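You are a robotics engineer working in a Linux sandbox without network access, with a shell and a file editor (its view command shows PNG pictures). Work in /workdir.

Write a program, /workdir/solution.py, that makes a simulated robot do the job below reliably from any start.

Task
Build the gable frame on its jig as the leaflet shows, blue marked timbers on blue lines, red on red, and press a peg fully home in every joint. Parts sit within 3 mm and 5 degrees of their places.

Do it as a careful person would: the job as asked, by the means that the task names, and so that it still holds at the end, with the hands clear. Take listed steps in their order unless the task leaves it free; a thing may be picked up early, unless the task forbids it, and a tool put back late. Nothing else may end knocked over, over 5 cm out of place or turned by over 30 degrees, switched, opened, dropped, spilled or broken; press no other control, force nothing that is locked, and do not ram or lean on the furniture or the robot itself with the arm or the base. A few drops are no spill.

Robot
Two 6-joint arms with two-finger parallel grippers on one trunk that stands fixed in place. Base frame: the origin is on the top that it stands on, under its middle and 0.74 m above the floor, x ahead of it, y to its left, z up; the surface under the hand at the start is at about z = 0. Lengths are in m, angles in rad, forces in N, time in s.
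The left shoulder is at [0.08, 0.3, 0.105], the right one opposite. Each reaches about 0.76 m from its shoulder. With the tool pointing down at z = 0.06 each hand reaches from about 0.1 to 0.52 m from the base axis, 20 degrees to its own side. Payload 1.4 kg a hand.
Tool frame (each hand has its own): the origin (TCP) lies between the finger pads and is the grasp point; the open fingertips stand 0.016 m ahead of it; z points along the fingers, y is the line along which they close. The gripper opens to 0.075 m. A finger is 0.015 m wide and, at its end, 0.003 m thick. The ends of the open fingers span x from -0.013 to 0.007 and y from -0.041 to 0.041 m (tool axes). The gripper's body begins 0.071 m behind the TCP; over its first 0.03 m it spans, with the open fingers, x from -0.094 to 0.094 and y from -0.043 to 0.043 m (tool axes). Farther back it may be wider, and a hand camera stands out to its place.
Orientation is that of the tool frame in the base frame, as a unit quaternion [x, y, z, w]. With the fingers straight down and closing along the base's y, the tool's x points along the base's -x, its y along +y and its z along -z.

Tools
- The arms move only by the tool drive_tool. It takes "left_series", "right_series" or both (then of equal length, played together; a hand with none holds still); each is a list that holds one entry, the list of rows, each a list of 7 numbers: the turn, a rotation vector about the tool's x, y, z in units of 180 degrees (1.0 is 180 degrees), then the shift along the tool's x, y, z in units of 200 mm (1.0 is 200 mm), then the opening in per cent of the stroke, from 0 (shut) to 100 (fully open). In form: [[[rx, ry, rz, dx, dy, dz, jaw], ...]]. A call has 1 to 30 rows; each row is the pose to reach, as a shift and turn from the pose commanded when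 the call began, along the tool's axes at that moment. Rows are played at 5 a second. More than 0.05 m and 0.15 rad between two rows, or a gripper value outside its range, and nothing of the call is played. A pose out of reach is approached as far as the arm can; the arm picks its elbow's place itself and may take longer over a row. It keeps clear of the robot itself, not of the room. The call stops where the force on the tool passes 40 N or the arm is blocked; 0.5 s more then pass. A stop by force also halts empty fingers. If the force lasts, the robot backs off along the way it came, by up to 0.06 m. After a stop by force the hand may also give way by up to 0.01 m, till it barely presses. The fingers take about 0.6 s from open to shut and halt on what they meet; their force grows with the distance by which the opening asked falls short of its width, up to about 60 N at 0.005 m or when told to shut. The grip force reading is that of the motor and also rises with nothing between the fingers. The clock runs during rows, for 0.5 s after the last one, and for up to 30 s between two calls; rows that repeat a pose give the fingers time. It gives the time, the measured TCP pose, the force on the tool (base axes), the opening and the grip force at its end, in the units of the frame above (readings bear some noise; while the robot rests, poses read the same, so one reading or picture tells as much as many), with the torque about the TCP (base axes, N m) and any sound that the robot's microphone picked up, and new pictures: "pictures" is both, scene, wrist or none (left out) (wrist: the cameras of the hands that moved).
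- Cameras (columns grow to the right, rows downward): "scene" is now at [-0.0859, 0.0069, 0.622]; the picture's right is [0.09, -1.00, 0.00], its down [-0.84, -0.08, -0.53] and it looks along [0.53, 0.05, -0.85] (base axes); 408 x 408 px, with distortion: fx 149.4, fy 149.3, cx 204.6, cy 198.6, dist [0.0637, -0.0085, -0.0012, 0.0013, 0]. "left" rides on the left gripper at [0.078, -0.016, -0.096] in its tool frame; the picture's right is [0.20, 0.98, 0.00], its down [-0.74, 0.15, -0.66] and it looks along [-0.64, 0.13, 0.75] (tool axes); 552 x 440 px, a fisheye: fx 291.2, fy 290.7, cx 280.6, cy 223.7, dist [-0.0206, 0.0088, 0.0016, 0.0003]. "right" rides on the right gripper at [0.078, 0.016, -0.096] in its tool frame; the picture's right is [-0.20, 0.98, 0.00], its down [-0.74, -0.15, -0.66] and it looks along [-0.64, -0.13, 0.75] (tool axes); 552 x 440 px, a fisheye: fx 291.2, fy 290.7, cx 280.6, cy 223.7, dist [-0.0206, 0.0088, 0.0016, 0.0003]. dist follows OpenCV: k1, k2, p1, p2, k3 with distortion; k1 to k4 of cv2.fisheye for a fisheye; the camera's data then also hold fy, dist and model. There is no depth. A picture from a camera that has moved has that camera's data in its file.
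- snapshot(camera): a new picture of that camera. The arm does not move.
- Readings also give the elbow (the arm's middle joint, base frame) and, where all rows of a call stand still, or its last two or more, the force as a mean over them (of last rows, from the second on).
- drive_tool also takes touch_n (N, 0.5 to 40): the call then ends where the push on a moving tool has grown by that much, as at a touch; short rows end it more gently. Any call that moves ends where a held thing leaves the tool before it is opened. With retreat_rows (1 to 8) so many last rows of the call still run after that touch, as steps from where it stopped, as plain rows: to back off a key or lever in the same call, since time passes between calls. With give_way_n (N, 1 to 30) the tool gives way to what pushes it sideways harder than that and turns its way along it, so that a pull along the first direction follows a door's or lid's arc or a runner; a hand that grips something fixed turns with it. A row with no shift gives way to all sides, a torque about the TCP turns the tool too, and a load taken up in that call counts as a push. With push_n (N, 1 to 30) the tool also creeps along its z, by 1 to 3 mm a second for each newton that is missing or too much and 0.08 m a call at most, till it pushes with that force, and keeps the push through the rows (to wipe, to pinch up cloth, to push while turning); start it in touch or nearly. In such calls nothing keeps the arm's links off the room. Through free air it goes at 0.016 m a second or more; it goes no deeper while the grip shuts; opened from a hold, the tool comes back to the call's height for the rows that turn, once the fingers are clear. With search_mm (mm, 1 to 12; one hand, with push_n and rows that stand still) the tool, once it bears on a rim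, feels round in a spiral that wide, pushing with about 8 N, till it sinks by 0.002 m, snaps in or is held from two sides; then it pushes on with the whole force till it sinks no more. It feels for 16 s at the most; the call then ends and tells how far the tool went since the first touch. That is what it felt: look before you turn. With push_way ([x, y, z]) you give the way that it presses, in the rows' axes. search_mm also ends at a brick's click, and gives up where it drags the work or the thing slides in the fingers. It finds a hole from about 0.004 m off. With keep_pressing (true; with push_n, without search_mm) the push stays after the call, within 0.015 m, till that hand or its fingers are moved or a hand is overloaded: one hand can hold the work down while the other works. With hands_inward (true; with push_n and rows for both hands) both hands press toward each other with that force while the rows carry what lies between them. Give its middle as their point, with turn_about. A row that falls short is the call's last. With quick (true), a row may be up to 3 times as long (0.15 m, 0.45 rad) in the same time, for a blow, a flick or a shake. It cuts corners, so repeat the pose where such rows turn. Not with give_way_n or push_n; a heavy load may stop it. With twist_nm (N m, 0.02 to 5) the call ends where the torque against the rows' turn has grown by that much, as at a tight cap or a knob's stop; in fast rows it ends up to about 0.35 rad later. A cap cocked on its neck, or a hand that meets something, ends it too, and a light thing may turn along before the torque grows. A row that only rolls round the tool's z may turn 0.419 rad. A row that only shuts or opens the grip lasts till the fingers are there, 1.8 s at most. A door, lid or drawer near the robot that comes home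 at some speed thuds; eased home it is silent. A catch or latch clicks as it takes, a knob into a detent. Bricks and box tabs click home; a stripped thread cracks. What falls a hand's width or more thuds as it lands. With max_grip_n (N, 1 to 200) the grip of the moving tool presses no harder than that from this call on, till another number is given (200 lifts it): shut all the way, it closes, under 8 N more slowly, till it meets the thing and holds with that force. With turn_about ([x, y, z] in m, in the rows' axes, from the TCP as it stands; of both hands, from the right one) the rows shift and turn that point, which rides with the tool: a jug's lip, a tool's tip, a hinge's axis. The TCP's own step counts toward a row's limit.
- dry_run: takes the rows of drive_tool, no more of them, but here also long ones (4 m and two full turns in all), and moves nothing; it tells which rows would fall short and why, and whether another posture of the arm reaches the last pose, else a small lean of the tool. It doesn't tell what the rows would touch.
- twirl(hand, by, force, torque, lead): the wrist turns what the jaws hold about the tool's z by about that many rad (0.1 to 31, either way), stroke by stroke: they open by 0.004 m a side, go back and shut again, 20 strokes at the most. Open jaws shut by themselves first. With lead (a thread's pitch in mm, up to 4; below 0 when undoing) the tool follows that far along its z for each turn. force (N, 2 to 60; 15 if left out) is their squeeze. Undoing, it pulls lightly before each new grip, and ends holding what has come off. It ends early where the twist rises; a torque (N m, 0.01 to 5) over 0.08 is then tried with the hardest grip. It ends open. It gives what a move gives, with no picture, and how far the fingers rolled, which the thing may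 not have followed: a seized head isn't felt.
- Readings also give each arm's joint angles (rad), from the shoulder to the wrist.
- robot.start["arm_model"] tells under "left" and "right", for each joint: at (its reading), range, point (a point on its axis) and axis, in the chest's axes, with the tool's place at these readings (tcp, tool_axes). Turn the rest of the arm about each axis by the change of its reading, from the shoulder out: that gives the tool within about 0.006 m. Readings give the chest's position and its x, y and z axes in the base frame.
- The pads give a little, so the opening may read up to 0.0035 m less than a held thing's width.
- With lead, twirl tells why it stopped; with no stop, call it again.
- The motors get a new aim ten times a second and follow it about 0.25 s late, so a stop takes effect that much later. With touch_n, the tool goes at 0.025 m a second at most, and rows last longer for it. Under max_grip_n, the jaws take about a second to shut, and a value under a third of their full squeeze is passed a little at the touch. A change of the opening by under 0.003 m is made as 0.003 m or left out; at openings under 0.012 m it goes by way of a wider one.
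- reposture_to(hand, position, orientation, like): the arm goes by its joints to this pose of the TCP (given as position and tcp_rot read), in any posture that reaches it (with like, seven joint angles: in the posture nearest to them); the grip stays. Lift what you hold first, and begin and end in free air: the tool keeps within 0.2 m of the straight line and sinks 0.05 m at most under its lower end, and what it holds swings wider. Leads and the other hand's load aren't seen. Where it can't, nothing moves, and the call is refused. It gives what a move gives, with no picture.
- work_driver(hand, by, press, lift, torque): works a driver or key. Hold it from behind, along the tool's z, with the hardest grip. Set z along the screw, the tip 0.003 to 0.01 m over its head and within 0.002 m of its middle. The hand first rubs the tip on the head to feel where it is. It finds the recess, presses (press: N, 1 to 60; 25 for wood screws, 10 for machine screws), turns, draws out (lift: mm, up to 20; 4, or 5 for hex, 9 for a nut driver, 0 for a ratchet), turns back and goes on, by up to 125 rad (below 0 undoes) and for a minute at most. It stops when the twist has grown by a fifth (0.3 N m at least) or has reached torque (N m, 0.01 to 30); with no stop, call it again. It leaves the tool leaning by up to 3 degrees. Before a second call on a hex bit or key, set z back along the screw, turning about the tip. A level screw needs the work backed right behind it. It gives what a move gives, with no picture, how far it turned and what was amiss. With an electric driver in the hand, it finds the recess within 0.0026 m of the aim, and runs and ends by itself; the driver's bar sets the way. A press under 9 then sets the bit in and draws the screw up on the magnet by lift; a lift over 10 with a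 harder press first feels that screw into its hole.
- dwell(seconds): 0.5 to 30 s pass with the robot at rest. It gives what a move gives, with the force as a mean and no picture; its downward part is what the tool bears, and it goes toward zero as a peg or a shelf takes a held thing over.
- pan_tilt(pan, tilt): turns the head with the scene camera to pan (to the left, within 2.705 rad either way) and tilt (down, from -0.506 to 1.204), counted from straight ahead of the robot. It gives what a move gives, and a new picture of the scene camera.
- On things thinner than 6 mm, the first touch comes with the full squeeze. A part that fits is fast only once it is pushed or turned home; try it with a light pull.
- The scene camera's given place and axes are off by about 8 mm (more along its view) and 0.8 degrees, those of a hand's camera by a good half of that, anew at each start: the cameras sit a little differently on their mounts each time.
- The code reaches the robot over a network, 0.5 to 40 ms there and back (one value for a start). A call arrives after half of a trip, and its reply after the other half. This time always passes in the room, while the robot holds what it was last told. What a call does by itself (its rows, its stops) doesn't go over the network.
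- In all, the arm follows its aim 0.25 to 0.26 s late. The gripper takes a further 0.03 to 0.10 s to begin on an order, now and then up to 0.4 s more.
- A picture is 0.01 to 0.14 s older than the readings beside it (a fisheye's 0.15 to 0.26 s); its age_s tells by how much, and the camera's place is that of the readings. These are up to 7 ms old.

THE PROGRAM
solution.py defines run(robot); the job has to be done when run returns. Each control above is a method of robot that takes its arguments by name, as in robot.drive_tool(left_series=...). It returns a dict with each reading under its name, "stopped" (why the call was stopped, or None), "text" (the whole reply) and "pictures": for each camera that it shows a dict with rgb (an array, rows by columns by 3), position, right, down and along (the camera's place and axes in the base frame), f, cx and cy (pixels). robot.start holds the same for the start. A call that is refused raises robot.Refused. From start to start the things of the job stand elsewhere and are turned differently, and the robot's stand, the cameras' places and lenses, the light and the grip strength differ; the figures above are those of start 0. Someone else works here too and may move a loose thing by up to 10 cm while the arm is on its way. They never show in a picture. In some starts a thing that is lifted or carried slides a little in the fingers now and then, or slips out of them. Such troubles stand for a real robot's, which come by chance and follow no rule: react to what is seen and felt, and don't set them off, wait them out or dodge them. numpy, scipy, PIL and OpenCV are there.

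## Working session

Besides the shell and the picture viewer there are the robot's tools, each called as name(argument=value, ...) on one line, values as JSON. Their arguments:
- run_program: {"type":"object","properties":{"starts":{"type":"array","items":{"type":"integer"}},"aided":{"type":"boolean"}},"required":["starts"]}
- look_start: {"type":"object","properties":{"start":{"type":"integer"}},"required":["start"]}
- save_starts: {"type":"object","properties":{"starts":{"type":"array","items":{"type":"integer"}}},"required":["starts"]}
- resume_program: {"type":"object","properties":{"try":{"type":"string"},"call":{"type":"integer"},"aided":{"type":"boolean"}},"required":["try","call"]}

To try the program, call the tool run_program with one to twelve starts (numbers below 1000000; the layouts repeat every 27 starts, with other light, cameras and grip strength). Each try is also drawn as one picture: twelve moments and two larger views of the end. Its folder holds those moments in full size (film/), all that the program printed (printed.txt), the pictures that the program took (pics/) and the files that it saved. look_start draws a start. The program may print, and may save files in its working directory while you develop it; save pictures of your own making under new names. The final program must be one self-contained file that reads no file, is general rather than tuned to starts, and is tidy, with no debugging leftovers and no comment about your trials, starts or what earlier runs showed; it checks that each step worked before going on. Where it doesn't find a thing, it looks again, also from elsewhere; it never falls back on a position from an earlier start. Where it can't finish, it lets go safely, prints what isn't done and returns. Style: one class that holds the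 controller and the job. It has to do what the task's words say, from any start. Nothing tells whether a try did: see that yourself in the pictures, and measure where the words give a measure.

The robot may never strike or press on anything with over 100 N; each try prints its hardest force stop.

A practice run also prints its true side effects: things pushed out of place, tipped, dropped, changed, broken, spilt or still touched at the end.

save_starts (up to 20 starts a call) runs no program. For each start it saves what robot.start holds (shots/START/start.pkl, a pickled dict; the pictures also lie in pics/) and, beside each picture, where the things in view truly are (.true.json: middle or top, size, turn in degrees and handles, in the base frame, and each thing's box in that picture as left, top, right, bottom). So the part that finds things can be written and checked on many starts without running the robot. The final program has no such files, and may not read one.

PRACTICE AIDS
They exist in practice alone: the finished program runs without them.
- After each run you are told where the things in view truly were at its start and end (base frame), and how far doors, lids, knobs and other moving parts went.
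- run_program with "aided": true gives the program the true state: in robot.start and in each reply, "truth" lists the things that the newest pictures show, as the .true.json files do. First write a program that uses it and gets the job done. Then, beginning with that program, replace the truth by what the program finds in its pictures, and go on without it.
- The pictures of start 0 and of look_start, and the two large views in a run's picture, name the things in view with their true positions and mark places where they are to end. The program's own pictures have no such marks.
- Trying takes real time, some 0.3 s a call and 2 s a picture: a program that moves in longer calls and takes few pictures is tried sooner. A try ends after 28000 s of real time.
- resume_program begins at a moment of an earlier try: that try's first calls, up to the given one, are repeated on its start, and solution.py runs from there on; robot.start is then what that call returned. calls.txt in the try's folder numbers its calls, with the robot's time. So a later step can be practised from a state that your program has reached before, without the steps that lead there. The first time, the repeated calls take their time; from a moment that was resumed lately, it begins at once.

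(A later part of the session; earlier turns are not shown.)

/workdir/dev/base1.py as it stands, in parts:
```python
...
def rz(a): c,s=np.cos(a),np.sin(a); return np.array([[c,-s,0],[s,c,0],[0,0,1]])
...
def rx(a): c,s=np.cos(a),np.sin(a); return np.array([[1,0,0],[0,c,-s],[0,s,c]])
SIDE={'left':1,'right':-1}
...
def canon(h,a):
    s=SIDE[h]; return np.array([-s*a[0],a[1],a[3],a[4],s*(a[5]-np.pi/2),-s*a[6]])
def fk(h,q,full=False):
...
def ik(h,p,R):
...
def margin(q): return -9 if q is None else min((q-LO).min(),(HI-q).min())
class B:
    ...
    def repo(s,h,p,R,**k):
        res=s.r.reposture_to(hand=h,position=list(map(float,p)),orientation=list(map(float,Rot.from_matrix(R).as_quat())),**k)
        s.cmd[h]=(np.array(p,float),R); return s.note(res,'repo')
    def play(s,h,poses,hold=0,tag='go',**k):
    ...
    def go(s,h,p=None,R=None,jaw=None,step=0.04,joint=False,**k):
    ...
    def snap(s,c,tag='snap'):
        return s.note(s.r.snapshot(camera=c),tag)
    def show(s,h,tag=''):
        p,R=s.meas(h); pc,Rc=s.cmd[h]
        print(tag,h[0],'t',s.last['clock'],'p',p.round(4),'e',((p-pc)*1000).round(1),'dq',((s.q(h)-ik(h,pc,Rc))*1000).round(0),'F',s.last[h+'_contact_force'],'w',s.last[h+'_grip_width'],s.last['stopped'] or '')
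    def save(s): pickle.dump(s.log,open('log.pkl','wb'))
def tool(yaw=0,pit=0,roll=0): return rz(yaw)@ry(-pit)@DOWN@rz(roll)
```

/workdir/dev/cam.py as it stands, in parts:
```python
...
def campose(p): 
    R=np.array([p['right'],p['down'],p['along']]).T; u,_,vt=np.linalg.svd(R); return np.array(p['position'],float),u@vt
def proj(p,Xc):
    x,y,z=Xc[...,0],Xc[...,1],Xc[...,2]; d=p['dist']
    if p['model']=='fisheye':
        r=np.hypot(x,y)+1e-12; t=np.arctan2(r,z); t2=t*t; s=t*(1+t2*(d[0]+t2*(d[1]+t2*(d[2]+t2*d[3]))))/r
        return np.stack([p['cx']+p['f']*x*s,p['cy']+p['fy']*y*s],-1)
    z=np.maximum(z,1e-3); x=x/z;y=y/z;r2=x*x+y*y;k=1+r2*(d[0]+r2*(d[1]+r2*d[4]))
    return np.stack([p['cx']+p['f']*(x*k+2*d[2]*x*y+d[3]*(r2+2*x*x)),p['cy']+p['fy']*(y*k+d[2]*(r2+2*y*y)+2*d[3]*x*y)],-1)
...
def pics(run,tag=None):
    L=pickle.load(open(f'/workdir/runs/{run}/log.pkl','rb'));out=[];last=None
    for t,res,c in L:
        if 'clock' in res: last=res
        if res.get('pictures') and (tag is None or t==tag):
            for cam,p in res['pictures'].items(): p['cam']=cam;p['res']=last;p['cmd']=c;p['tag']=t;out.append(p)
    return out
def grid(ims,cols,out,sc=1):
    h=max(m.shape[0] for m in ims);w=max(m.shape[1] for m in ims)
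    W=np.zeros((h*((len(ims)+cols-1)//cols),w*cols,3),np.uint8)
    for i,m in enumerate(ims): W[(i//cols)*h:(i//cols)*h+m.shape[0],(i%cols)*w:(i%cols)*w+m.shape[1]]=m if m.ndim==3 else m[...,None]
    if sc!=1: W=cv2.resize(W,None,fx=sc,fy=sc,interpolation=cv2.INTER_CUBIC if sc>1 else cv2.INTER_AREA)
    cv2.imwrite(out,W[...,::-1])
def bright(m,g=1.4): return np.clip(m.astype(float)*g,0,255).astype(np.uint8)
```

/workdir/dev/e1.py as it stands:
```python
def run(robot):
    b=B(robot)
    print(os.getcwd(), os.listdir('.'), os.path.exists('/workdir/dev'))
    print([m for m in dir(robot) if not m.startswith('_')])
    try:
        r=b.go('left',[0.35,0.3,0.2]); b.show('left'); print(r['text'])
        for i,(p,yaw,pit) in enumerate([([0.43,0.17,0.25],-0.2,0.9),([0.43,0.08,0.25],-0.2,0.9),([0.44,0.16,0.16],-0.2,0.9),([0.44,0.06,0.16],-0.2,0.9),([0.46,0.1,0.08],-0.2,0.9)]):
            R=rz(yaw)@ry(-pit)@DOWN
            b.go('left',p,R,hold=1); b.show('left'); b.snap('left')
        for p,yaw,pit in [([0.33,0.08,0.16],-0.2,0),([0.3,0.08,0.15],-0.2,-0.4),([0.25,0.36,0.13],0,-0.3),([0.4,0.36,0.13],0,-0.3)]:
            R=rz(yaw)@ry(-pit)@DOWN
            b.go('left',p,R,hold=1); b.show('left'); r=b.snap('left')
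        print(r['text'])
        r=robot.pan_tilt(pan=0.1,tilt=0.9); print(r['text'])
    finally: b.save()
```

View /workdir/tmp/a.png

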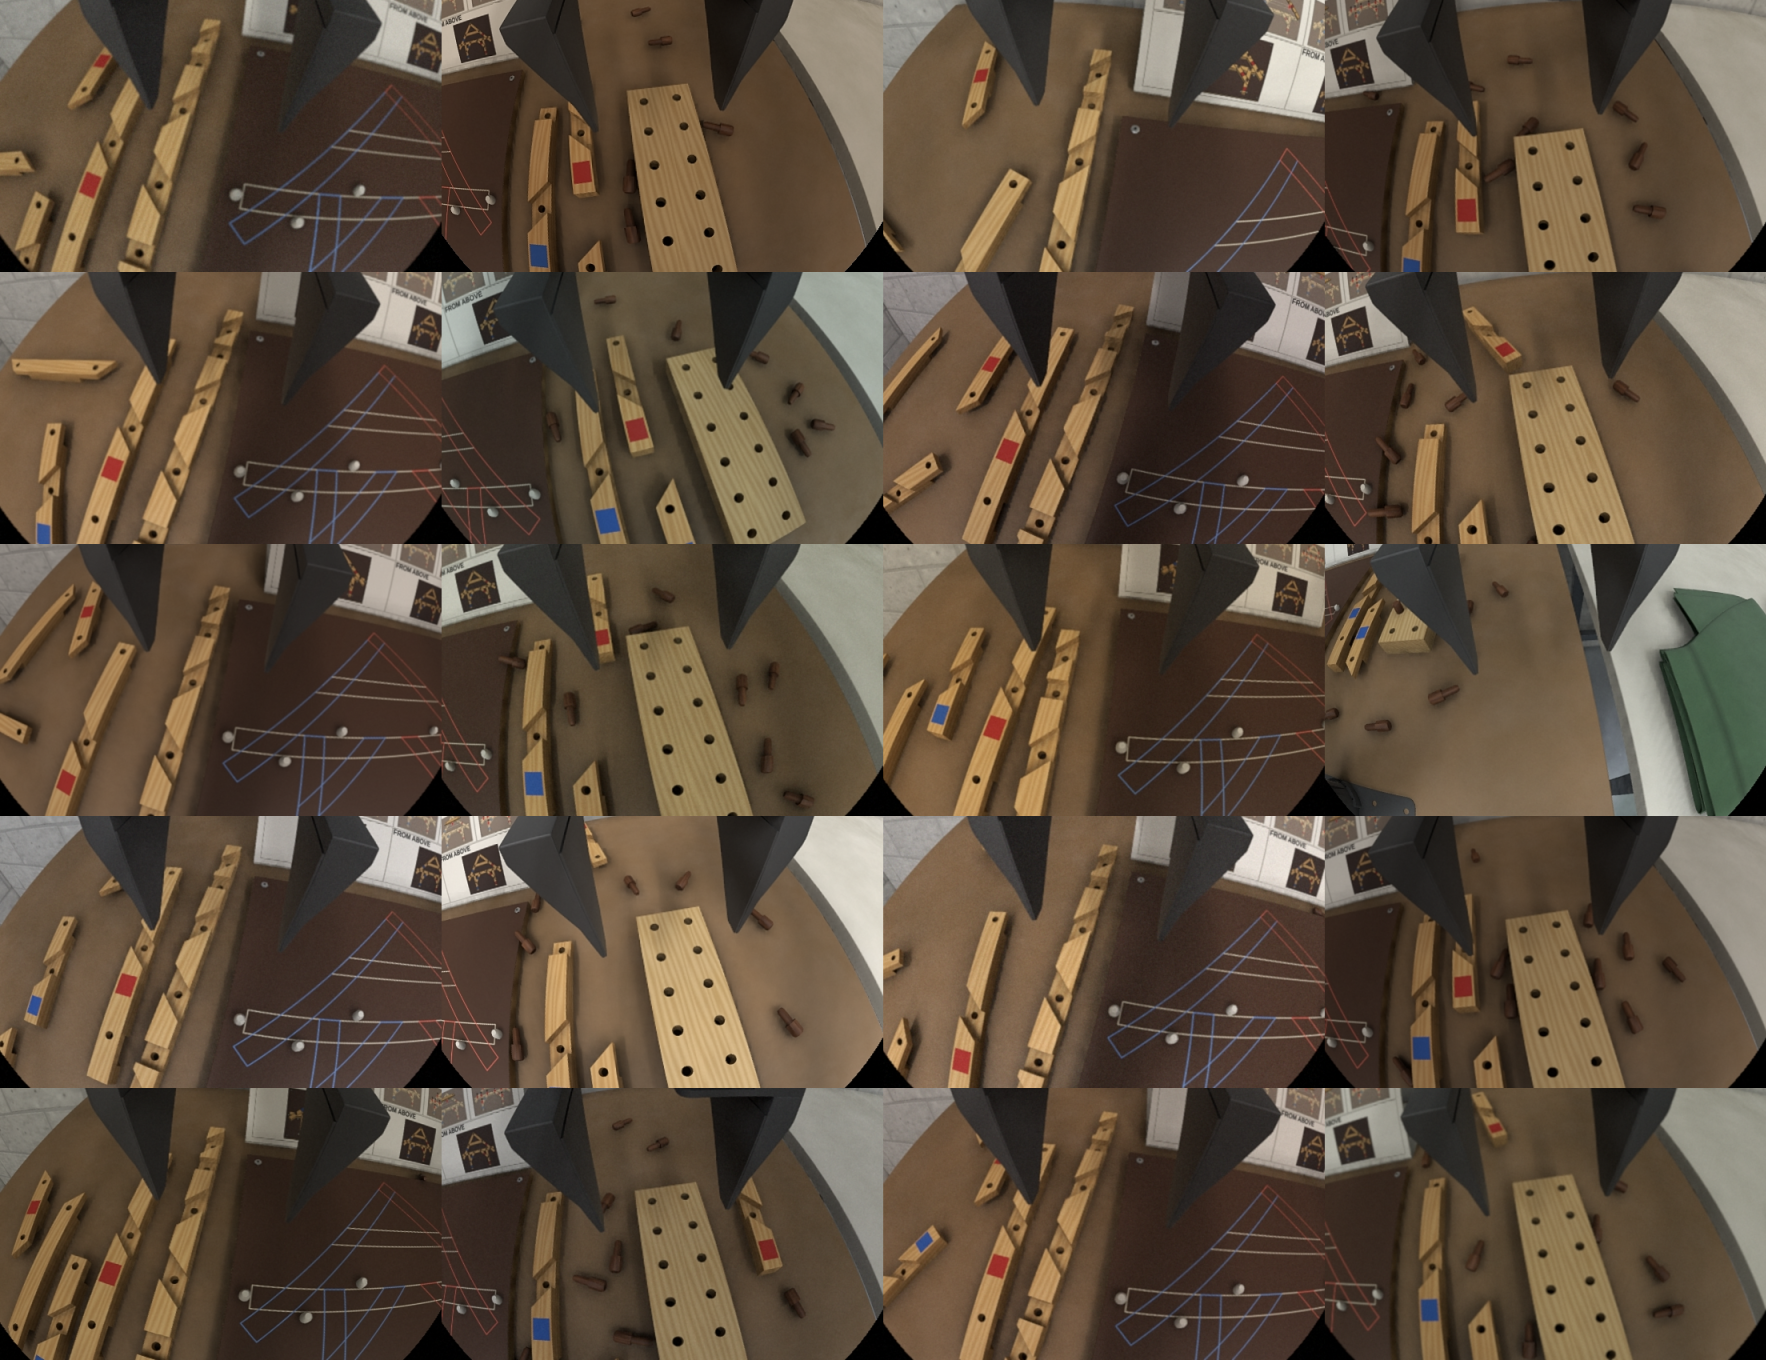

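```bash
cd /workdir; cat > dev/jigfit.py <<'EOF'
import sys; sys.path.insert(0,'/workdir/dev')
from cam import *
from scipy.spatial.transform import Rotation as Rot
np.set_printoptions(precision=3,suppress=True,linewidth=170)
G0=np.array([185,11,105,135,40,155,40,77.5])
def lines(g):
    T,w,P,PL,B,A,O,C=g; d=w*2**.5; L=[]
    def poly(pts,c,skip=()):
        for i,(a,b) in enumerate(zip(pts,pts[1:]+pts[:1])):
            if i not in skip: L.append((a,b,c))
    poly([(w,T),(w,-T),(-w,-T),(-w,T)],1)
    for s,c in ((1,2),(-1,0)):
        poly([(w,s*(P-w)),(w,s*(P+w)),(-PL,s*(P+w)),(-PL,s*(P-w))],c,(0,))
        poly([(w,s*(B-w-d)),(w,s*(B-w+d)),(B+d-P-w,s*(P+w)),(B-d-P-w,s*(P+w))],c,(0,2))
        o=O/2**.5;e=w/2**.5
        poly([(A+d,0),(A,-s*d),(-o-e,s*(A+o-e)),(-o+e,s*(A+o+e))],c,(0,))
    poly([(C+w,A+d-C-w),(C+w,-(A+d-C-w)),(C-w,-(A+d-C+w)),(C-w,A+d-C+w)],1,(1,3))
    return L
def samples(g,ref=G0,step=4):
    P=[];D=[];C=[]
    for (a,b,c),(a0,b0,_) in zip(lines(g),lines(ref)):
        a=np.array(a,float);b=np.array(b,float);n=int(np.linalg.norm(np.subtract(b0,a0))/step)
        t=(np.arange(1,n-1)+.5)/n; P.append(a+(b-a)*t[:,None]);D.append(np.tile((b-a)/np.linalg.norm(b-a),(len(t),1)));C+=[c]*len(t)
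    z=lambda M:np.c_[np.vstack(M),np.zeros(len(C))]
    return z(P)/1000,z(D),np.array(C)
def clean():
    P,D,C=samples(G0);ok=np.ones(len(P),bool)
    Q,E,_=samples(G0,step=1)
    for i in range(len(P)):
        m=(np.abs(E@D[i])<0.9); ok[i]=np.linalg.norm(Q[m]-P[i],axis=1).min()>0.0045
    return ok
OK=clean()
def ridgemaps(p):
    f=np.log(p['rgb'].astype(np.float32)+8); f=cv2.GaussianBlur(f,(0,0),0.8)
    t=f-cv2.morphologyEx(f,cv2.MORPH_OPEN,np.ones((9,9),np.uint8))
    r,g,b=t[...,0],t[...,1],t[...,2]
    return np.dstack([np.clip(r-0.7*b-0.08,0,1)*2,np.clip(np.minimum(r,g)-0.15,0,1)*(b>0.6*r),np.clip(b-r-0.08,0,1)*1.5]).astype(np.float32)
def samp(img,uv): uv=uv.astype(np.float32); sh=uv.shape[:-1]; uv=uv.reshape(sh[0],-1,2); o=cv2.remap(img,uv[...,0],uv[...,1],cv2.INTER_LINEAR); return o.reshape(sh+img.shape[2:])
def measure(p,c,R,rad,img):
    P,D,C=samples(G0); uv=proj(p,(P-c)@R); t=proj(p,(P+D*1e-3-c)@R)-uv; t/=np.linalg.norm(t,axis=1)[:,None]; n=np.c_[-t[:,1],t[:,0]]
    s=np.arange(-rad-4,rad+4.01,0.5)
    pr=sum(samp(img,uv[:,None]+n[:,None]*s[None,:,None]+t[:,None]*k) for k in (-2,-1,0,1,2))/5
    pr=pr[np.arange(len(P)),:,C]
    k=np.arange(-8,9)*.5; ker=(1-(k/1.6)**2)*np.exp(-.5*(k/1.6)**2); ker-=ker.mean(); ker/=ker[ker>0].sum()
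    r=cv2.filter2D(pr,-1,ker[None].astype(np.float32))[:,8:-8]; s=s[8:-8]
    i=np.clip(r.argmax(1),1,len(s)-2);a=np.arange(len(P));y0,y1,y2=r[a,i-1],r[a,i],r[a,i+1]
    off=s[i]+.25*(y0-y2)/np.minimum(y0-2*y1+y2,-1e-6)
    ok=(y1>=y0)&(y1>=y2)&OK&(uv[:,0]>8)&(uv[:,0]<544)&(uv[:,1]>8)&(uv[:,1]<432)
    return uv+n*off[:,None],n,y1,ok
def fit(p,c,R):
    M=ridgemaps(p);P,D,C=samples(G0)
    Mb=cv2.GaussianBlur(M,(0,0),4);best=(-1,)
    rng=np.random.default_rng(0)
    def score(x,img):
        Rr=Rot.from_rotvec(x[:,:3]).as_matrix()@R; cc=c+x[:,3:]
        uv=proj(p,np.einsum('kni,kij->knj',P[None,::2]-cc[:,None],Rr)); v=samp(img,uv)
        return np.sqrt(v[:,np.arange(v.shape[1]),C[::2]]).sum(1)
    x=rng.normal(size=(4000,6))*[.05,.05,.05,.008,.008,.005]; sd=np.array([.02,.02,.02,.004,.004,.004])
    for it,sg in enumerate([4,4,4,3,3,2,2,1.5]):
        sc=score(x,cv2.GaussianBlur(M,(0,0),sg)); e=x[np.argsort(-sc)[:40]]
        x=np.vstack([e,e[rng.integers(0,40,1000)]+rng.normal(size=(1000,6))*sd]); sd=sd*.7
    c=c+x[0,3:];R=Rot.from_rotvec(x[0,:3]).as_matrix()@R
    g=p['rgb'].astype(np.float32)
    for rad,img,th in ((6,M,.05),(4,M,.05),(2,g,5),(2,g,5)):
        m,n,y,ok=measure(p,c,R,rad,img);ok&=y>th
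        if img is g: ok&=samp(M,m[:,None])[np.arange(len(P)),0,C]>0.08
        for it in range(5):
            f=lambda x:((proj(p,(P-c-x[3:])@(Rot.from_rotvec(x[:3]).as_matrix()@R))-m)*n).sum(1)[ok]
            r=f(np.zeros(6));J=np.array([(f(np.eye(6)[k]*1e-5)-r)/1e-5 for k in range(6)]).T
            w=1/(1+(r/(rad/4))**2); H=J.T@(J*w[:,None]); x=-np.linalg.solve(H+np.eye(6),J.T@(w*r))
            c=c+x[3:];R=Rot.from_rotvec(x[:3]).as_matrix()@R
    return c,R,m,n,ok,r,H
if __name__=='__main__':
    P=pics('004_start0','jig');out=[]
    for p in P:
        c,R=campose(p); c=c-[0.378,0.085,0.01]
        o=fit(p,c,R);out.append(o);print(p['cam'],o[4].sum(),np.median(np.abs(o[5])).round(2),(o[0]-c)*1000,np.degrees(Rot.from_matrix(o[1]@R.T).as_rotvec()))
    from scipy.optimize import least_squares
    def res(x):
        g=G0.copy();g[1:]+=x[:7];S=samples(g)[0];r=[]
        for i,(p,o) in enumerate(zip(P,out)):
            y=x[7+6*i:13+6*i]; r.append(((proj(p,(S-o[0]-y[3:]/1000)@(Rot.from_rotvec(y[:3]/100).as_matrix()@o[1]))-o[2])*o[3]).sum(1)[o[4]])
        return np.concatenate(r)
    s=least_squares(res,np.zeros(7+6*len(P)),loss='cauchy',f_scale=0.3)
    print(G0[1:]+s.x[:7],np.median(np.abs(s.fun)))
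EOF
time python3 dev/jigfit.py
```

```text
left 432 0.36 [11.28   1.864  6.093] [3.479 2.618 1.758]
left 403 0.43 [10.215  5.464  0.567] [3.661 1.709 1.682]
left 369 0.43 [10.512 13.614  2.376] [1.263 3.057 0.544]
left 210 0.05 [ 15.096  10.143 -12.977] [2.589 6.408 0.539]
left 267 0.3 [25.206 28.1    2.6  ] [-0.686  3.769 -0.946]
left 385 0.36 [13.987 11.896 -4.245] [4.079 1.449 1.179]
left 371 0.47 [ 9.225 14.103 -2.613] [2.567 1.911 1.312]
left 353 0.47 [13.269 10.485 -3.571] [1.503 2.367 0.551]
left 335 0.47 [11.415  3.263 10.183] [3.53  3.274 1.348]
left 329 0.41 [18.285 -2.29   8.651] [2.079 4.557 1.539]
left 364 0.4 [11.428  4.484  4.561] [2.435 2.909 1.516]
left 350 0.24 [13.649  6.77   9.569] [2.372 3.631 1.067]
left 333 0.42 [13.87  12.745  0.303] [1.549 2.468 0.905]
left 243 0.33 [10.308 19.73  -3.498] [ 0.372  3.078 -0.127]
left 460 0.41 [14.202  5.86  -0.486] [4.929 1.691 1.125]
left 446 0.41 [ 8.346  1.503 -5.853] [2.17  1.95  0.766]
right 438 0.55 [ 6.51  -0.516  0.218] [-0.968 -0.361  1.824]
right 424 0.53 [-4.225 -1.574 -5.747] [-0.32  -0.809  2.775]
right 372 0.25 [21.567  5.732  0.041] [-0.868  0.814  2.686]
right 380 0.55 [ 9.771 -3.772 -3.283] [-0.103  0.093  2.339]
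right 330 0.43 [ 9.967 -8.494  1.279] [-0.307 -0.467  2.798]
right 310 0.36 [ 28.139 -17.744  -8.811] [1.05  0.465 4.927]
[ 11.025 104.877 135.098  39.906 149.897  46.005  71.906] 0.07535787358003636
real	0m42.011s
user	0m43.324s
sys	0m5.221s
```

```bash
cd /workdir; sed -i 's/G0=np.array(\[185,11,105,135,40,155,40,77.5\])/G0=np.array([185,11,105,135,40,150,46.5,72])/' dev/jigfit.py; cat >> dev/jigfit.py <<'EOF'
    pickle.dump([(o[0],o[1],o[6]) for o in out],open('/workdir/tmp/jig004.pkl','wb'))
    # mosaic
    acc=[]
    for p,o in zip(P,out):
        acc.append(top(p,-0.17,0.21,-0.23,0.23,0,0.0004,(o[0],o[1])))
    A=np.array(acc).astype(np.float32); A[A.sum(-1)<5]=np.nan
    grid([bright(np.nan_to_num(np.nanmedian(A,0)),1.7)],1,'/workdir/tmp/a.png')
EOF
time python3 dev/jigfit.py 2>&1 | grep -v Warn
```

```text
left 511 0.08 [16.747  8.09   0.867] [1.904 3.473 1.166]
left 454 0.08 [17.606  9.872 -0.465] [2.781 3.028 1.186]
left 470 0.07 [13.93   7.774 -0.542] [1.963 3.876 0.716]
left 236 0.09 [  9.352  10.966 -12.208] [2.449 6.379 0.469]
left 337 0.07 [16.86  11.996 -1.404] [2.339 2.662 0.899]
left 469 0.1 [18.554 13.297 -2.291] [3.827 2.724 1.045]
left 479 0.09 [15.614 12.476 -3.906] [2.782 3.488 0.846]
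left 440 0.1 [18.674  8.005 -5.731] [2.237 3.61  0.77 ]
left 399 0.09 [15.114  8.183 -1.129] [1.588 3.721 0.791]
left 434 0.09 [17.835  3.677 -0.663] [0.629 4.258 0.755]
left 392 0.07 [16.258  7.357  0.81 ] [1.414 3.768 1.202]
left 441 0.09 [14.946  6.382  1.078] [1.136 3.74  0.89 ]
left 465 0.09 [17.496 10.61  -1.959] [2.373 3.599 1.011]
left 329 0.07 [12.807  8.462 -3.914] [2.094 3.991 0.609]
left 566 0.07 [21.371 12.953 -8.612] [3.326 3.003 0.886]
left 528 0.07 [21.967  5.311 -8.074] [1.512 4.449 0.66 ]
right 463 0.09 [15.495 -3.854 -6.687] [0.314 0.615 2.633]
right 497 0.08 [ 1.965 -3.127 -5.217] [0.149 0.696 2.936]
right 517 0.07 [21.389  6.607 -9.271] [0.301 0.959 2.591]
right 410 0.1 [15.627 -4.542 -6.644] [0.565 0.846 3.011]
right 414 0.11 [13.289 -5.809 -5.836] [0.54  0.431 2.871]
right 362 0.07 [16.926 -4.235 -8.203] [-0.822 -0.271  3.019]
[ 11.04  104.997 135.243  39.952 149.973  46.745  71.849] 0.0778454978210331
real	0m49.575s
user	0m29.742s
sys	0m22.303s
```

View /workdir/tmp/a.png

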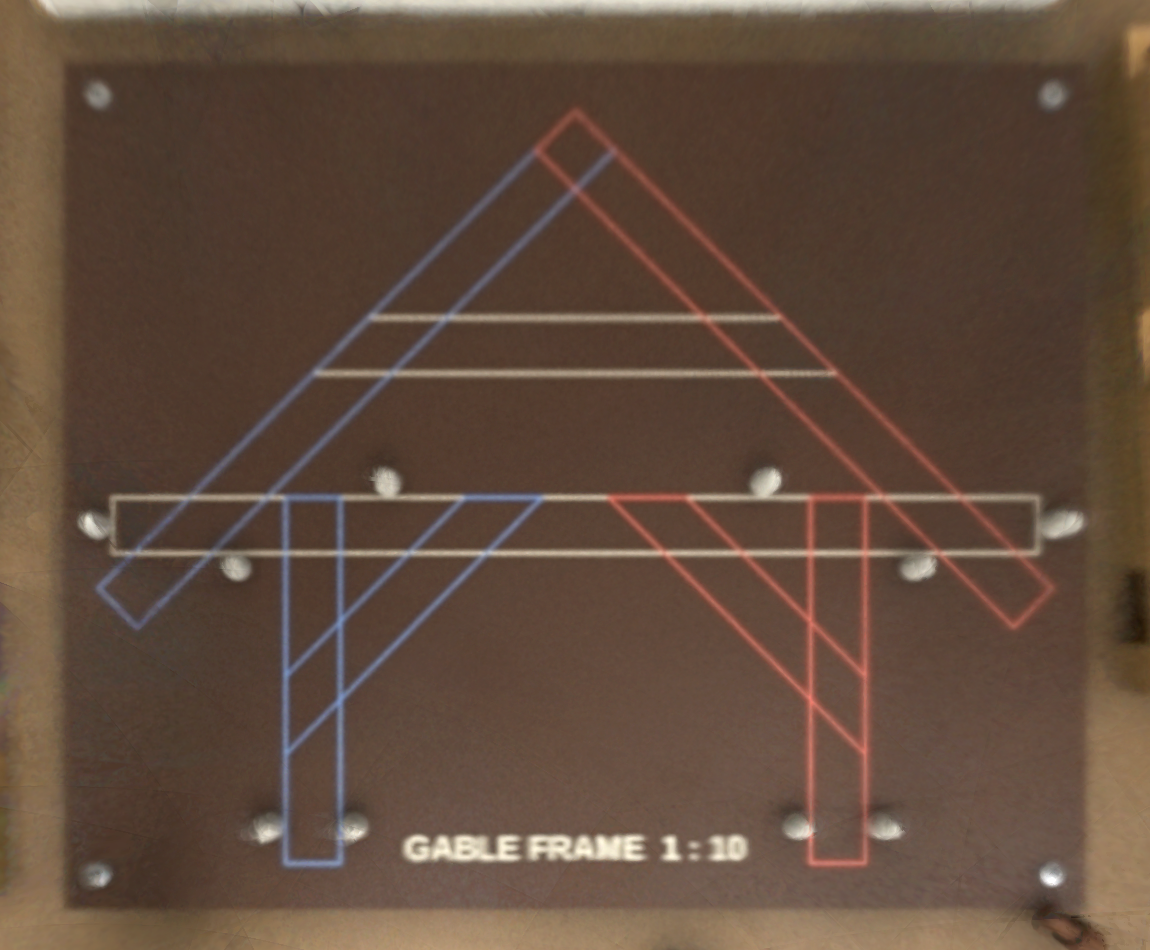

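```bash
cd /workdir
cat > dev/cal1.py <<'EOF'
import sys; sys.path.insert(0,'/workdir/dev')
from cam import *
exec(open('/workdir/dev/base1.py').read())
np.set_printoptions(precision=2,suppress=True,linewidth=170)
from scipy.optimize import least_squares
P=pics('004_start0','jig');O=pickle.load(open('/workdir/tmp/jig004.pkl','rb'))
D=[]
for p,o in zip(P,O):
    h=p['cam'];r=p['res'];tp=np.array(r[h+'_position']);tR=Rot.from_quat(r[h+'_tcp_rot']).as_matrix();c,R=campose(p)
    mc,mR=tR.T@(c-tp),tR.T@R
    q=canon(h,r[h+'_joint angles'])
    D.append((h,q,o,mc,mR,c,R,ik(h,*p['cmd'][h])))
for h in SIDE: print(h,np.mean([d[3] for d in D if d[0]==h],0)*1000,np.std([d[3] for d in D if d[0]==h],0)*1000,np.mean([d[4] for d in D if d[0]==h],0).round(4).tolist())
def torque(h,q):
    p,R,A,Pt=fk(h,q,True)
    ms=[(1,(Pt[1]+Pt[2])/2,1.4),(2,(Pt[2]+Pt[3])/2,1.0),(3,(Pt[3]+Pt[4])/2,.45),(4,Pt[4]+R[:,2]*.02,.4),(5,Pt[4]+R[:,2]*.08,.6)]
    return np.array([sum(A[j]@np.cross(c-Pt[j],[0,0,-9.81*m]) for k,c,m in ms if k>=j) for j in range(6)])
def model(x,d,mode):
    h,q,o,mc,mR,c,R,qc=d; y=x[4:28] if h=='left' else x[28:52]
    p0,R0=fk(h,q); t=torque(h,q)
    qq=q+y[:6]*.01+(y[12:18]*t*.001 if mode>0 else 0)+(y[18:24]*np.tanh(t/.05)*.001 if mode>1 else 0)
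    p,Rt=fk(h,qq); mc=R0.T@(c-p0);mR=R0.T@R
    c=p+Rt@(mc+y[6:9]*.001);R=Rt@Rot.from_rotvec(y[9:12]*.01).as_matrix()@mR
    Rj=rz(x[3]*.01); return Rj.T@(c-x[:3]*.001-[.37,.08,.01]),Rj.T@R
for mode in (0,1,2):
    def res(x,show=False):
        r=[]
        for d in D:
            c,R=model(x,d,mode);e=np.r_[(d[2][0]-c)*1000,Rot.from_matrix(d[2][1]@R.T).as_rotvec()*150]
            if show: print(d[0][0],e[:3],e[3:]/150*57.3,torque(d[0],d[1])[1:],(d[1]-d[7])*1000)
            r.append(e/.3)
        pr=np.r_[[30,30,5,10],np.tile(np.r_[[3]*6,[3]*3,[.6]*3,[20]*6,[10]*6],2)]
        return np.r_[np.concatenate(r),x/pr]
    s=least_squares(res,np.zeros(52),loss='soft_l1');x=s.x
    print('mode',mode,'rms',np.sqrt(np.mean(s.fun[:-52]**2))*.3,'jig',x[:4]);print(x[4:].reshape(8,6))
    if mode==2: res(x,True)
EOF
python3 dev/cal1.py
```

```text
left [ 78.02 -16.54 -96.7 ] [0.34 0.27 0.14] [[0.2032, -0.7389, -0.6424], [0.9791, 0.1532, 0.1335], [-0.0002, -0.6562, 0.7546]]
right [ 78.73  16.17 -96.71] [0.23 0.48 0.23] [[-0.2024, -0.7386, -0.6431], [0.9793, -0.1528, -0.1327], [-0.0003, -0.6566, 0.7542]]
mode 0 rms 1.2714811950852252 jig [-13.59   6.96   8.28   2.14]
[[ 2.47 -0.02 -0.68  8.58 -0.11 -1.18]
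 [-0.43 -0.81  2.81  0.   -0.55  0.01]
 [-0.   -0.   -0.    0.    0.    0.  ]
 [ 0.   -0.    0.    0.    0.   -0.  ]
 [ 2.61 -0.32  0.14  0.83  2.   -4.49]
 [ 3.06 -4.83 -0.29  0.35 -0.33  0.04]
 [ 0.    0.    0.    0.    0.    0.  ]
 [ 0.    0.    0.    0.    0.    0.  ]]
mode 1 rms 1.2084038540671127 jig [-13.07   7.81   6.83   2.38]
[[ 2.74 -0.58  1.88  7.91 -0.14 -1.14]
 [-0.41 -0.82  3.02 -0.04 -0.65  0.  ]
 [-0.    0.68 -4.15 20.79 -2.52 -0.  ]
 [-0.    0.    0.   -0.    0.    0.  ]
 [ 2.6   1.45 -0.08  0.87  2.02 -4.73]
 [ 3.17 -4.79  0.38  0.32 -0.36  0.03]
 [-0.   -1.32 -0.56 -2.24 -0.51  0.  ]
 [ 0.    0.    0.    0.    0.    0.  ]]
mode 2 rms 1.2067867270800583 jig [-13.01   7.83   6.75   2.38]
[[ 2.76 -0.51  2.    7.89 -0.15 -1.13]
 [-0.41 -0.83  3.06 -0.05 -0.67  0.  ]
 [-0.    0.68 -4.79 18.98  0.15  0.  ]
 [ 0.   -0.56  1.88  0.74 -0.65 -0.  ]
 [ 2.61  1.37  1.24  0.36  1.98 -4.71]
 [ 3.25 -4.89 -0.51  0.26 -0.31  0.03]
 [-0.   -1.37 -2.83 -6.   -0.36  0.  ]
 [-0.    1.4   1.28  2.73 -1.84  0.  ]]
l [0.52 0.35 0.43] [ 0.08 -0.15  0.31] [ 7.8   4.81  0.01 -0.    0.  ] [-0.65 -9.8   6.62 -0.41  3.2  -9.  ]
l [ 0.36  0.09 -0.94] [ 0.21 -0.09  0.32] [ 7.47  4.78 -0.   -0.    0.  ] [ -5.26   0.2   13.88 -12.67   2.2  -12.  ]
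l [-0.6  -0.93  0.63] [ 0.13 -0.11 -0.13] [ 8.94  5.02  0.28 -0.   -0.  ] [ -4.35 -16.5   19.36  -1.44   5.2    5.  ]
l [-4.36  2.07 -9.4 ] [ 0.69  2.09 -0.34] [11.04  4.99  0.43 -0.   -0.  ] [ -4.37   5.   -17.92   9.33   5.2    5.  ]
l [ 1.24 -0.08  0.97] [-0.51 -0.92  0.07] [10.23  5.05  0.41 -0.    0.  ] [  1.98  28.16 -29.1   11.35   3.2   -3.  ]
l [ 0.16  0.76 -1.82] [0.46 0.06 0.18] [9.72 4.9  0.14 0.   0.  ] [  2.3   22.77 -11.5   -6.86  -1.8   -3.  ]
l [-0.24  0.08 -0.51] [ 0.3   0.08 -0.04] [ 8.02  4.8  -0.02  0.   -0.  ] [ -4.34  22.76 -17.68   9.32  -4.8   -5.08]
l [-0.28 -0.75 -0.14] [-0.05  0.   -0.07] [ 7.99  4.8  -0.02  0.   -0.  ] [ -3.17  18.76 -17.68  12.32  -1.8    7.08]
l [-0.38 -0.77 -0.27] [-0.07  0.02  0.03] [ 7.49  4.9   0.08 -0.11  0.  ] [-4.71 11.46 -1.47 -0.6  -6.29 -5.71]
l [ 0.13 -0.33  0.56] [-0.05 -0.04 -0.15] [ 7.5   4.89  0.08  0.11 -0.  ] [ -5.52  14.46 -13.47  10.4    7.69   6.71]
l [0.27 0.83 0.14] [-0.05  0.08  0.34] [ 5.94  4.76 -0.01  0.   -0.  ] [  5.79  14.3  -15.27  11.38  -8.8   -7.  ]
l [ 0.21 -0.37  1.1 ] [-0.04 -0.21  0.02] [8.52 4.82 0.01 0.   0.  ] [-0.33 -9.56  5.   -1.03 -3.8  -8.38]
l [0.24 1.47 0.19] [ 0.   -0.09  0.15] [10.54  4.94  0.15  0.   -0.  ] [ 1.17 -6.94 -1.24  3.49 -2.22  7.41]
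l [-0.42 -1.55 -0.73] [ 0.07 -0.2  -0.2 ] [ 8.4   5.04  0.55 -0.    0.  ] [ -0.9   21.8  -27.67  14.27   7.2   -2.  ]
l [-0.01 -0.01 -1.71] [0.24 0.08 0.2 ] [ 6.26  5.01  0.23 -0.24  0.  ] [  1.24  18.48 -10.95   7.4   -4.38 -10.48]
l [-0.17 -0.01  0.34] [-0.02 -0.18 -0.18] [6.12 5.03 0.26 0.24 0.  ] [-8.75 -1.52  0.05 -3.6  11.78  2.48]
r [-0.17  0.75  0.12] [ 0.05 -0.11 -0.26] [ 8.35  4.91  0.15 -0.    0.  ] [-1.15 -2.67 -0.55 -1.37  4.8   7.  ]
r [-0.33  0.15  0.46] [-0.05 -0.06  0.05] [ 9.22  4.92  0.14 -0.   -0.  ] [ 4.8  -8.62  0.98  7.58 -5.99 -8.34]
r [ 0.   -0.05 -1.21] [-0.15  0.05 -0.31] [9.35 4.92 0.13 0.   0.  ] [-1.49 10.38  2.98 -2.42  2.58  8.34]
r [-0.06 -0.05 -0.15] [-0.02 -0.01  0.22] [ 8.59  4.79 -0.02  0.    0.  ] [ 4.2  16.83 -8.33  4.91 -7.2  -5.  ]
r [ 0.14 -0.49  0.16] [ 0.04 -0.06 -0.02] [10.63  4.95  0.16  0.    0.  ] [  0.01 -21.7   31.68 -18.57  -5.2   -3.  ]
r [1.51 0.1  0.08] [-0.53  0.06  0.07] [10.18  4.86  0.71  0.    0.  ] [ -1.89 -12.44  14.96 -16.12  -0.2   -0.  ]
```

```bash
cd /workdir; cat > dev/e3.py <<'EOF'
def run(robot):
    b=B(robot); rng=np.random.default_rng(2); t0=time.time()
    def view(h,p,pit,roll,side=0,tag='jig'):
        yaw=np.arctan2(p[1]-0.3*SIDE[h],p[0]-0.06)
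        R=rz(yaw)@rx(side)@tool(0,pit,roll)
        if margin(ik(h,np.array(p),R))<0.08: return 0
        c=p+R@[.078,0,-.096]; a=R@[-.3,0,.95]; g=c-a*c[2]/a[2]
        if c[2]<0.09 or not(0.27<g[0]<0.45 and -0.05<g[1]<0.22): return 0
        b.go(h,p,R,hold=2,joint=True); b.snap(h,tag); return 1
    try:
        for h in SIDE:
            r=b.repo(h,[0.35,0.3*SIDE[h],0.13],tool(0,0.1)); b.show(h)
        for h,N in (('left',28),('right',18)):
            n=0
            while n<N: n+=view(h,np.array([rng.uniform(.24,.46),rng.uniform(-.1,.28),rng.uniform(.09,.17)]),rng.uniform(-.05,.5),rng.uniform(-1.8,1.8),rng.uniform(-.3,.3))
            b.go(h,[0.33,0.1*SIDE[h]+0.06,0.11],tool(-0.5*SIDE[h],0.2),hold=1,joint=True)
            q0=ik(h,*b.cmd[h]);q=q0.copy()
            for i in range(40):
                q=q0+0.8*(q-q0)+rng.normal(size=6)*np.array([.008,.025,.025,.02,.012,.012])*rng.choice([.3,1,1.5])
                b.play(h,[fk(h,q)],hold=i%3,tag='small')
                if i%4==3: b.play(h,[fk(h,q)],hold=2,tag='same')
                if i%8==7: b.snap(h,'jig')
            b.go(h,[0.3,0.35*SIDE[h],0.14],tool(0,0.1),joint=True)
        print(time.time()-t0,b.last['clock'])
    finally: b.save()
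EOF
cat dev/base1.py dev/e3.py > solution.py
```

```text
(no output)
```

run_program(starts=[0,1,2,3])

```text
start 0: the program ran to its end; ended at 241 s after 208 calls; force stops 0; side effects: none; picture: runs/005_start0/film.png
truly, at the start (base frame, m): tie beam middle [0.402, 0.338, 0.01], turned 1.0 degrees; collar beam middle [0.293, 0.577, 0.01], turned -66.0 degrees; blue marked post middle [0.234, 0.447, 0.01], turned 0.0 degrees; blue marked brace middle [0.398, -0.404, 0.01], turned -6.0 degrees; blue marked rafter middle [0.437, -0.159, 0.01], turned 2.0 degrees; red marked post middle [0.397, -0.206, 0.01], turned -1.0 degrees; red marked brace middle [0.483, 0.461, 0.01], turned 1.0 degrees; red marked rafter middle [0.374, 0.398, 0.01], turned 1.0 degrees; oak peg middle [0.229, -0.351, 0.007], turned 133.0 degrees; oak peg middle [0.182, 0.027, 0.007], turned 62.0 degrees; oak peg middle [0.345, -0.253, 0.007], turned 35.0 degrees; oak peg middle [0.417, -0.257, 0.007], turned -13.0 degrees; oak peg middle [0.207, -0.117, 0.011], turned 170.0 degrees; oak peg middle [0.628, -0.206, 0.007], turned -38.0 degrees; oak peg middle [0.285, -0.402, 0.007], turned 139.0 degrees; oak peg middle [0.512, -0.256, 0.007], turned -92.0 degrees
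truly, at the end (base frame, m): tie beam middle [0.402, 0.338, 0.01], turned 1.0 degrees; collar beam middle [0.293, 0.577, 0.01], turned -66.0 degrees; blue marked post middle [0.234, 0.447, 0.01], turned 0.0 degrees; blue marked brace middle [0.398, -0.404, 0.01], turned -6.0 degrees; blue marked rafter middle [0.437, -0.159, 0.01], turned 2.0 degrees; red marked post middle [0.397, -0.206, 0.01], turned -1.0 degrees; red marked brace middle [0.483, 0.461, 0.01], turned 1.0 degrees; red marked rafter middle [0.374, 0.398, 0.01], turned 1.0 degrees; oak peg middle [0.229, -0.351, 0.007], turned 133.0 degrees; oak peg middle [0.182, 0.027, 0.007], turned 62.0 degrees; oak peg middle [0.345, -0.253, 0.007], turned 35.0 degrees; oak peg middle [0.417, -0.257, 0.007], turned -13.0 degrees; oak peg middle [0.207, -0.117, 0.011], turned 170.0 degrees; oak peg middle [0.285, -0.402, 0.007], turned 139.0 degrees; oak peg middle [0.512, -0.256, 0.007], turned -92.0 degrees; oak peg middle [0.22, -0.218, 0.007], turned -28.0 degrees
 l t 0.9 p [0.3519 0.2972 0.1306] e [ 1.9 -2.8  0.6] dq [ -7.  16. -19.  12.  -4.  -7.] F [3.1, 0.0, 1.2] w 0.075 
 r t 1.9 p [ 0.3518 -0.2978  0.1291] e [ 1.8  2.2 -0.9] dq [  3.  16. -14.  10.   4.   9.] F [5.3, 0.4, 3.1] w 0.075 
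187.74211978912354 241.1

start 1: the program ran to its end; ended at 242 s after 208 calls; force stops 0; side effects: none; picture: runs/005_start1/film.png
truly, at the start (base frame, m): tie beam middle [0.353, 0.339, 0.01], turned -2.0 degrees; collar beam middle [0.46, 0.571, 0.01], turned 15.0 degrees; blue marked post middle [0.238, 0.472, 0.01], turned 13.0 degrees; blue marked brace middle [0.257, -0.221, 0.01], turned -1.0 degrees; blue marked rafter middle [0.348, -0.173, 0.01], turned -1.0 degrees; red marked post middle [0.448, -0.218, 0.01], turned 4.0 degrees; red marked brace middle [0.452, 0.461, 0.01], turned 18.0 degrees; red marked rafter middle [0.375, 0.385, 0.01], turned 0.0 degrees; oak peg middle [0.665, -0.311, 0.007], turned -69.0 degrees; oak peg middle [0.12, -0.199, 0.007], turned -81.0 degrees; oak peg middle [0.61, -0.184, 0.007], turned 90.0 degrees; oak peg middle [0.391, -0.267, 0.007], turned -9.0 degrees; oak peg middle [0.43, -0.371, 0.007], turned 64.0 degrees; oak peg middle [0.341, -0.262, 0.007], turned 3.0 degrees; oak peg middle [0.652, -0.189, 0.007], turned 106.0 degrees; oak peg middle [0.155, -0.26, 0.007], turned 176.0 degrees
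truly, at the end (base frame, m): tie beam middle [0.353, 0.339, 0.01], turned -2.0 degrees; collar beam middle [0.46, 0.571, 0.01], turned 15.0 degrees; blue marked post middle [0.238, 0.472, 0.01], turned 13.0 degrees; blue marked brace middle [0.257, -0.221, 0.01], turned -1.0 degrees; blue marked rafter middle [0.348, -0.173, 0.01], turned -1.0 degrees; red marked post middle [0.448, -0.218, 0.01], turned 4.0 degrees; red marked brace middle [0.452, 0.461, 0.01], turned 18.0 degrees; red marked rafter middle [0.375, 0.385, 0.01], turned 0.0 degrees; oak peg middle [0.665, -0.311, 0.007], turned -69.0 degrees; oak peg middle [0.12, -0.199, 0.007], turned -81.0 degrees; oak peg middle [0.391, -0.267, 0.007], turned -9.0 degrees; oak peg middle [0.43, -0.371, 0.007], turned 64.0 degrees; oak peg middle [0.133, -0.346, 0.007], turned 11.0 degrees; oak peg middle [0.341, -0.262, 0.007], turned 3.0 degrees; oak peg middle [0.155, -0.26, 0.007], turned 176.0 degrees; oak peg middle [0.581, -0.33, 0.007], turned 94.0 degrees
 l t 0.9 p [0.3504 0.2976 0.1291] e [ 0.4 -2.4 -0.9] dq [-5. 11. -7.  6. -2. -7.] F [4.6, -0.4, 1.8] w 0.0749 
 r t 1.9 p [ 0.3508 -0.298   0.1289] e [ 0.8  2.  -1.1] dq [ 3. 14. -9.  8.  4.  7.] F [5.8, -0.7, 2.1] w 0.0749 
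189.23351550102234 242.1

start 2: the program ran to its end; ended at 242 s after 208 calls; force stops 0; side effects: none; picture: runs/005_start2/film.png
truly, at the start (base frame, m): tie beam middle [0.358, 0.317, 0.01], turned 1.0 degrees; collar beam middle [0.255, 0.578, 0.01], turned 79.0 degrees; blue marked post middle [0.123, 0.514, 0.01], turned 12.0 degrees; blue marked brace middle [0.235, -0.211, 0.01], turned 0.0 degrees; blue marked rafter middle [0.275, -0.17, 0.01], turned 0.0 degrees; red marked post middle [0.406, -0.214, 0.01], turned -4.0 degrees; red marked brace middle [0.476, 0.465, 0.01], turned 18.0 degrees; red marked rafter middle [0.239, 0.4, 0.01], turned -14.0 degrees; oak peg middle [0.456, -0.154, 0.007], turned 91.0 degrees; oak peg middle [-0.004, -0.198, 0.007], turned -41.0 degrees; oak peg middle [0.502, -0.373, 0.007], turned -125.0 degrees; oak peg middle [0.085, -0.066, 0.007], turned 155.0 degrees; oak peg middle [0.425, -0.373, 0.007], turned 2.0 degrees; oak peg middle [0.504, -0.267, 0.007], turned -10.0 degrees; oak peg middle [0.355, -0.392, 0.007], turned 163.0 degrees; oak peg middle [0.233, -0.402, 0.007], turned -68.0 degrees
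truly, at the end (base frame, m): tie beam middle [0.358, 0.317, 0.01], turned 1.0 degrees; blue marked post middle [0.123, 0.514, 0.01], turned 12.0 degrees; blue marked brace middle [0.235, -0.211, 0.01], turned 0.0 degrees; blue marked rafter middle [0.275, -0.17, 0.01], turned 0.0 degrees; red marked post middle [0.406, -0.214, 0.01], turned -4.0 degrees; red marked brace middle [0.476, 0.465, 0.01], turned 18.0 degrees; red marked rafter middle [0.239, 0.4, 0.01], turned -14.0 degrees; oak peg middle [0.456, -0.154, 0.007], turned 91.0 degrees; oak peg middle [-0.004, -0.198, 0.007], turned -41.0 degrees; oak peg middle [0.155, -0.387, 0.007], turned -5.0 degrees; oak peg middle [0.502, -0.373, 0.007], turned -125.0 degrees; oak peg middle [0.085, -0.066, 0.007], turned 155.0 degrees; oak peg middle [0.425, -0.373, 0.007], turned 2.0 degrees; oak peg middle [0.355, -0.392, 0.007], turned 163.0 degrees; oak peg middle [0.233, -0.402, 0.007], turned -68.0 degrees; oak peg middle [0.401, -0.268, 0.006], turned 19.0 degrees
 l t 0.9 p [0.351  0.2977 0.1303] e [ 1.  -2.3  0.3] dq [ -3.  16. -18.  15.  -7.  -7.] F [4.0, -0.7, 2.3] w 0.0751 
 r t 1.9 p [ 0.3522 -0.2971  0.1293] e [ 2.2  2.9 -0.7] dq [  5.  18. -16.   8.   4.  10.] F [4.4, -0.2, 1.6] w 0.0751 
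194.04221844673157 242.4

start 3: the program ran to its end; ended at 239 s after 208 calls; force stops 0; side effects: none; picture: runs/005_start3/film.png
truly, at the start (base frame, m): tie beam middle [0.345, 0.332, 0.01], turned -4.0 degrees; collar beam middle [0.248, 0.523, 0.01], turned 18.0 degrees; blue marked post middle [0.257, 0.433, 0.01], turned -2.0 degrees; blue marked brace middle [0.201, -0.225, 0.01], turned -4.0 degrees; blue marked rafter middle [0.337, -0.17, 0.01], turned -5.0 degrees; red marked post middle [0.415, -0.225, 0.01], turned 0.0 degrees; red marked brace middle [0.581, 0.41, 0.01], turned 0.0 degrees; red marked rafter middle [0.313, 0.386, 0.01], turned 2.0 degrees; oak peg middle [0.336, -0.397, 0.007], turned 64.0 degrees; oak peg middle [0.522, -0.224, 0.007], turned -114.0 degrees; oak peg middle [0.456, -0.409, 0.007], turned -143.0 degrees; oak peg middle [0.544, -0.174, 0.007], turned -171.0 degrees; oak peg middle [0.405, -0.256, 0.006], turned 30.0 degrees; oak peg middle [0.533, -0.053, 0.006], turned -20.0 degrees; oak peg middle [0.237, -0.426, 0.007], turned -132.0 degrees; oak peg middle [0.449, -0.287, 0.007], turned 134.0 degrees
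truly, at the end (base frame, m): tie beam middle [0.345, 0.332, 0.01], turned -4.0 degrees; collar beam middle [0.248, 0.523, 0.01], turned 18.0 degrees; blue marked post middle [0.257, 0.433, 0.01], turned -2.0 degrees; blue marked brace middle [0.201, -0.225, 0.01], turned -4.0 degrees; blue marked rafter middle [0.337, -0.17, 0.01], turned -5.0 degrees; red marked post middle [0.415, -0.225, 0.01], turned 0.0 degrees; red marked brace middle [0.581, 0.41, 0.01], turned 0.0 degrees; red marked rafter middle [0.313, 0.386, 0.01], turned 2.0 degrees; oak peg middle [0.336, -0.397, 0.007], turned 64.0 degrees; oak peg middle [0.456, -0.409, 0.007], turned -143.0 degrees; oak peg middle [0.148, -0.343, 0.007], turned 179.0 degrees; oak peg middle [0.405, -0.256, 0.006], turned 30.0 degrees; oak peg middle [0.533, -0.053, 0.006], turned -20.0 degrees; oak peg middle [0.237, -0.426, 0.007], turned -132.0 degrees; oak peg middle [0.449, -0.287, 0.007], turned 134.0 degrees; oak peg middle [0.398, -0.405, 0.007], turned -45.0 degrees
 l t 1.0 p [0.3513 0.2976 0.129 ] e [ 1.3 -2.4 -1. ] dq [ -3.  16. -14.  10.  -7.  -7.] F [5.2, -0.6, 2.3] w 0.075 
 r t 1.9 p [ 0.3517 -0.2978  0.1294] e [ 1.7  2.2 -0.6] dq [  3.  18. -16.  10.   7.   3.] F [4.7, 0.6, 2.5] w 0.075 
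193.5057384967804 238.7
```

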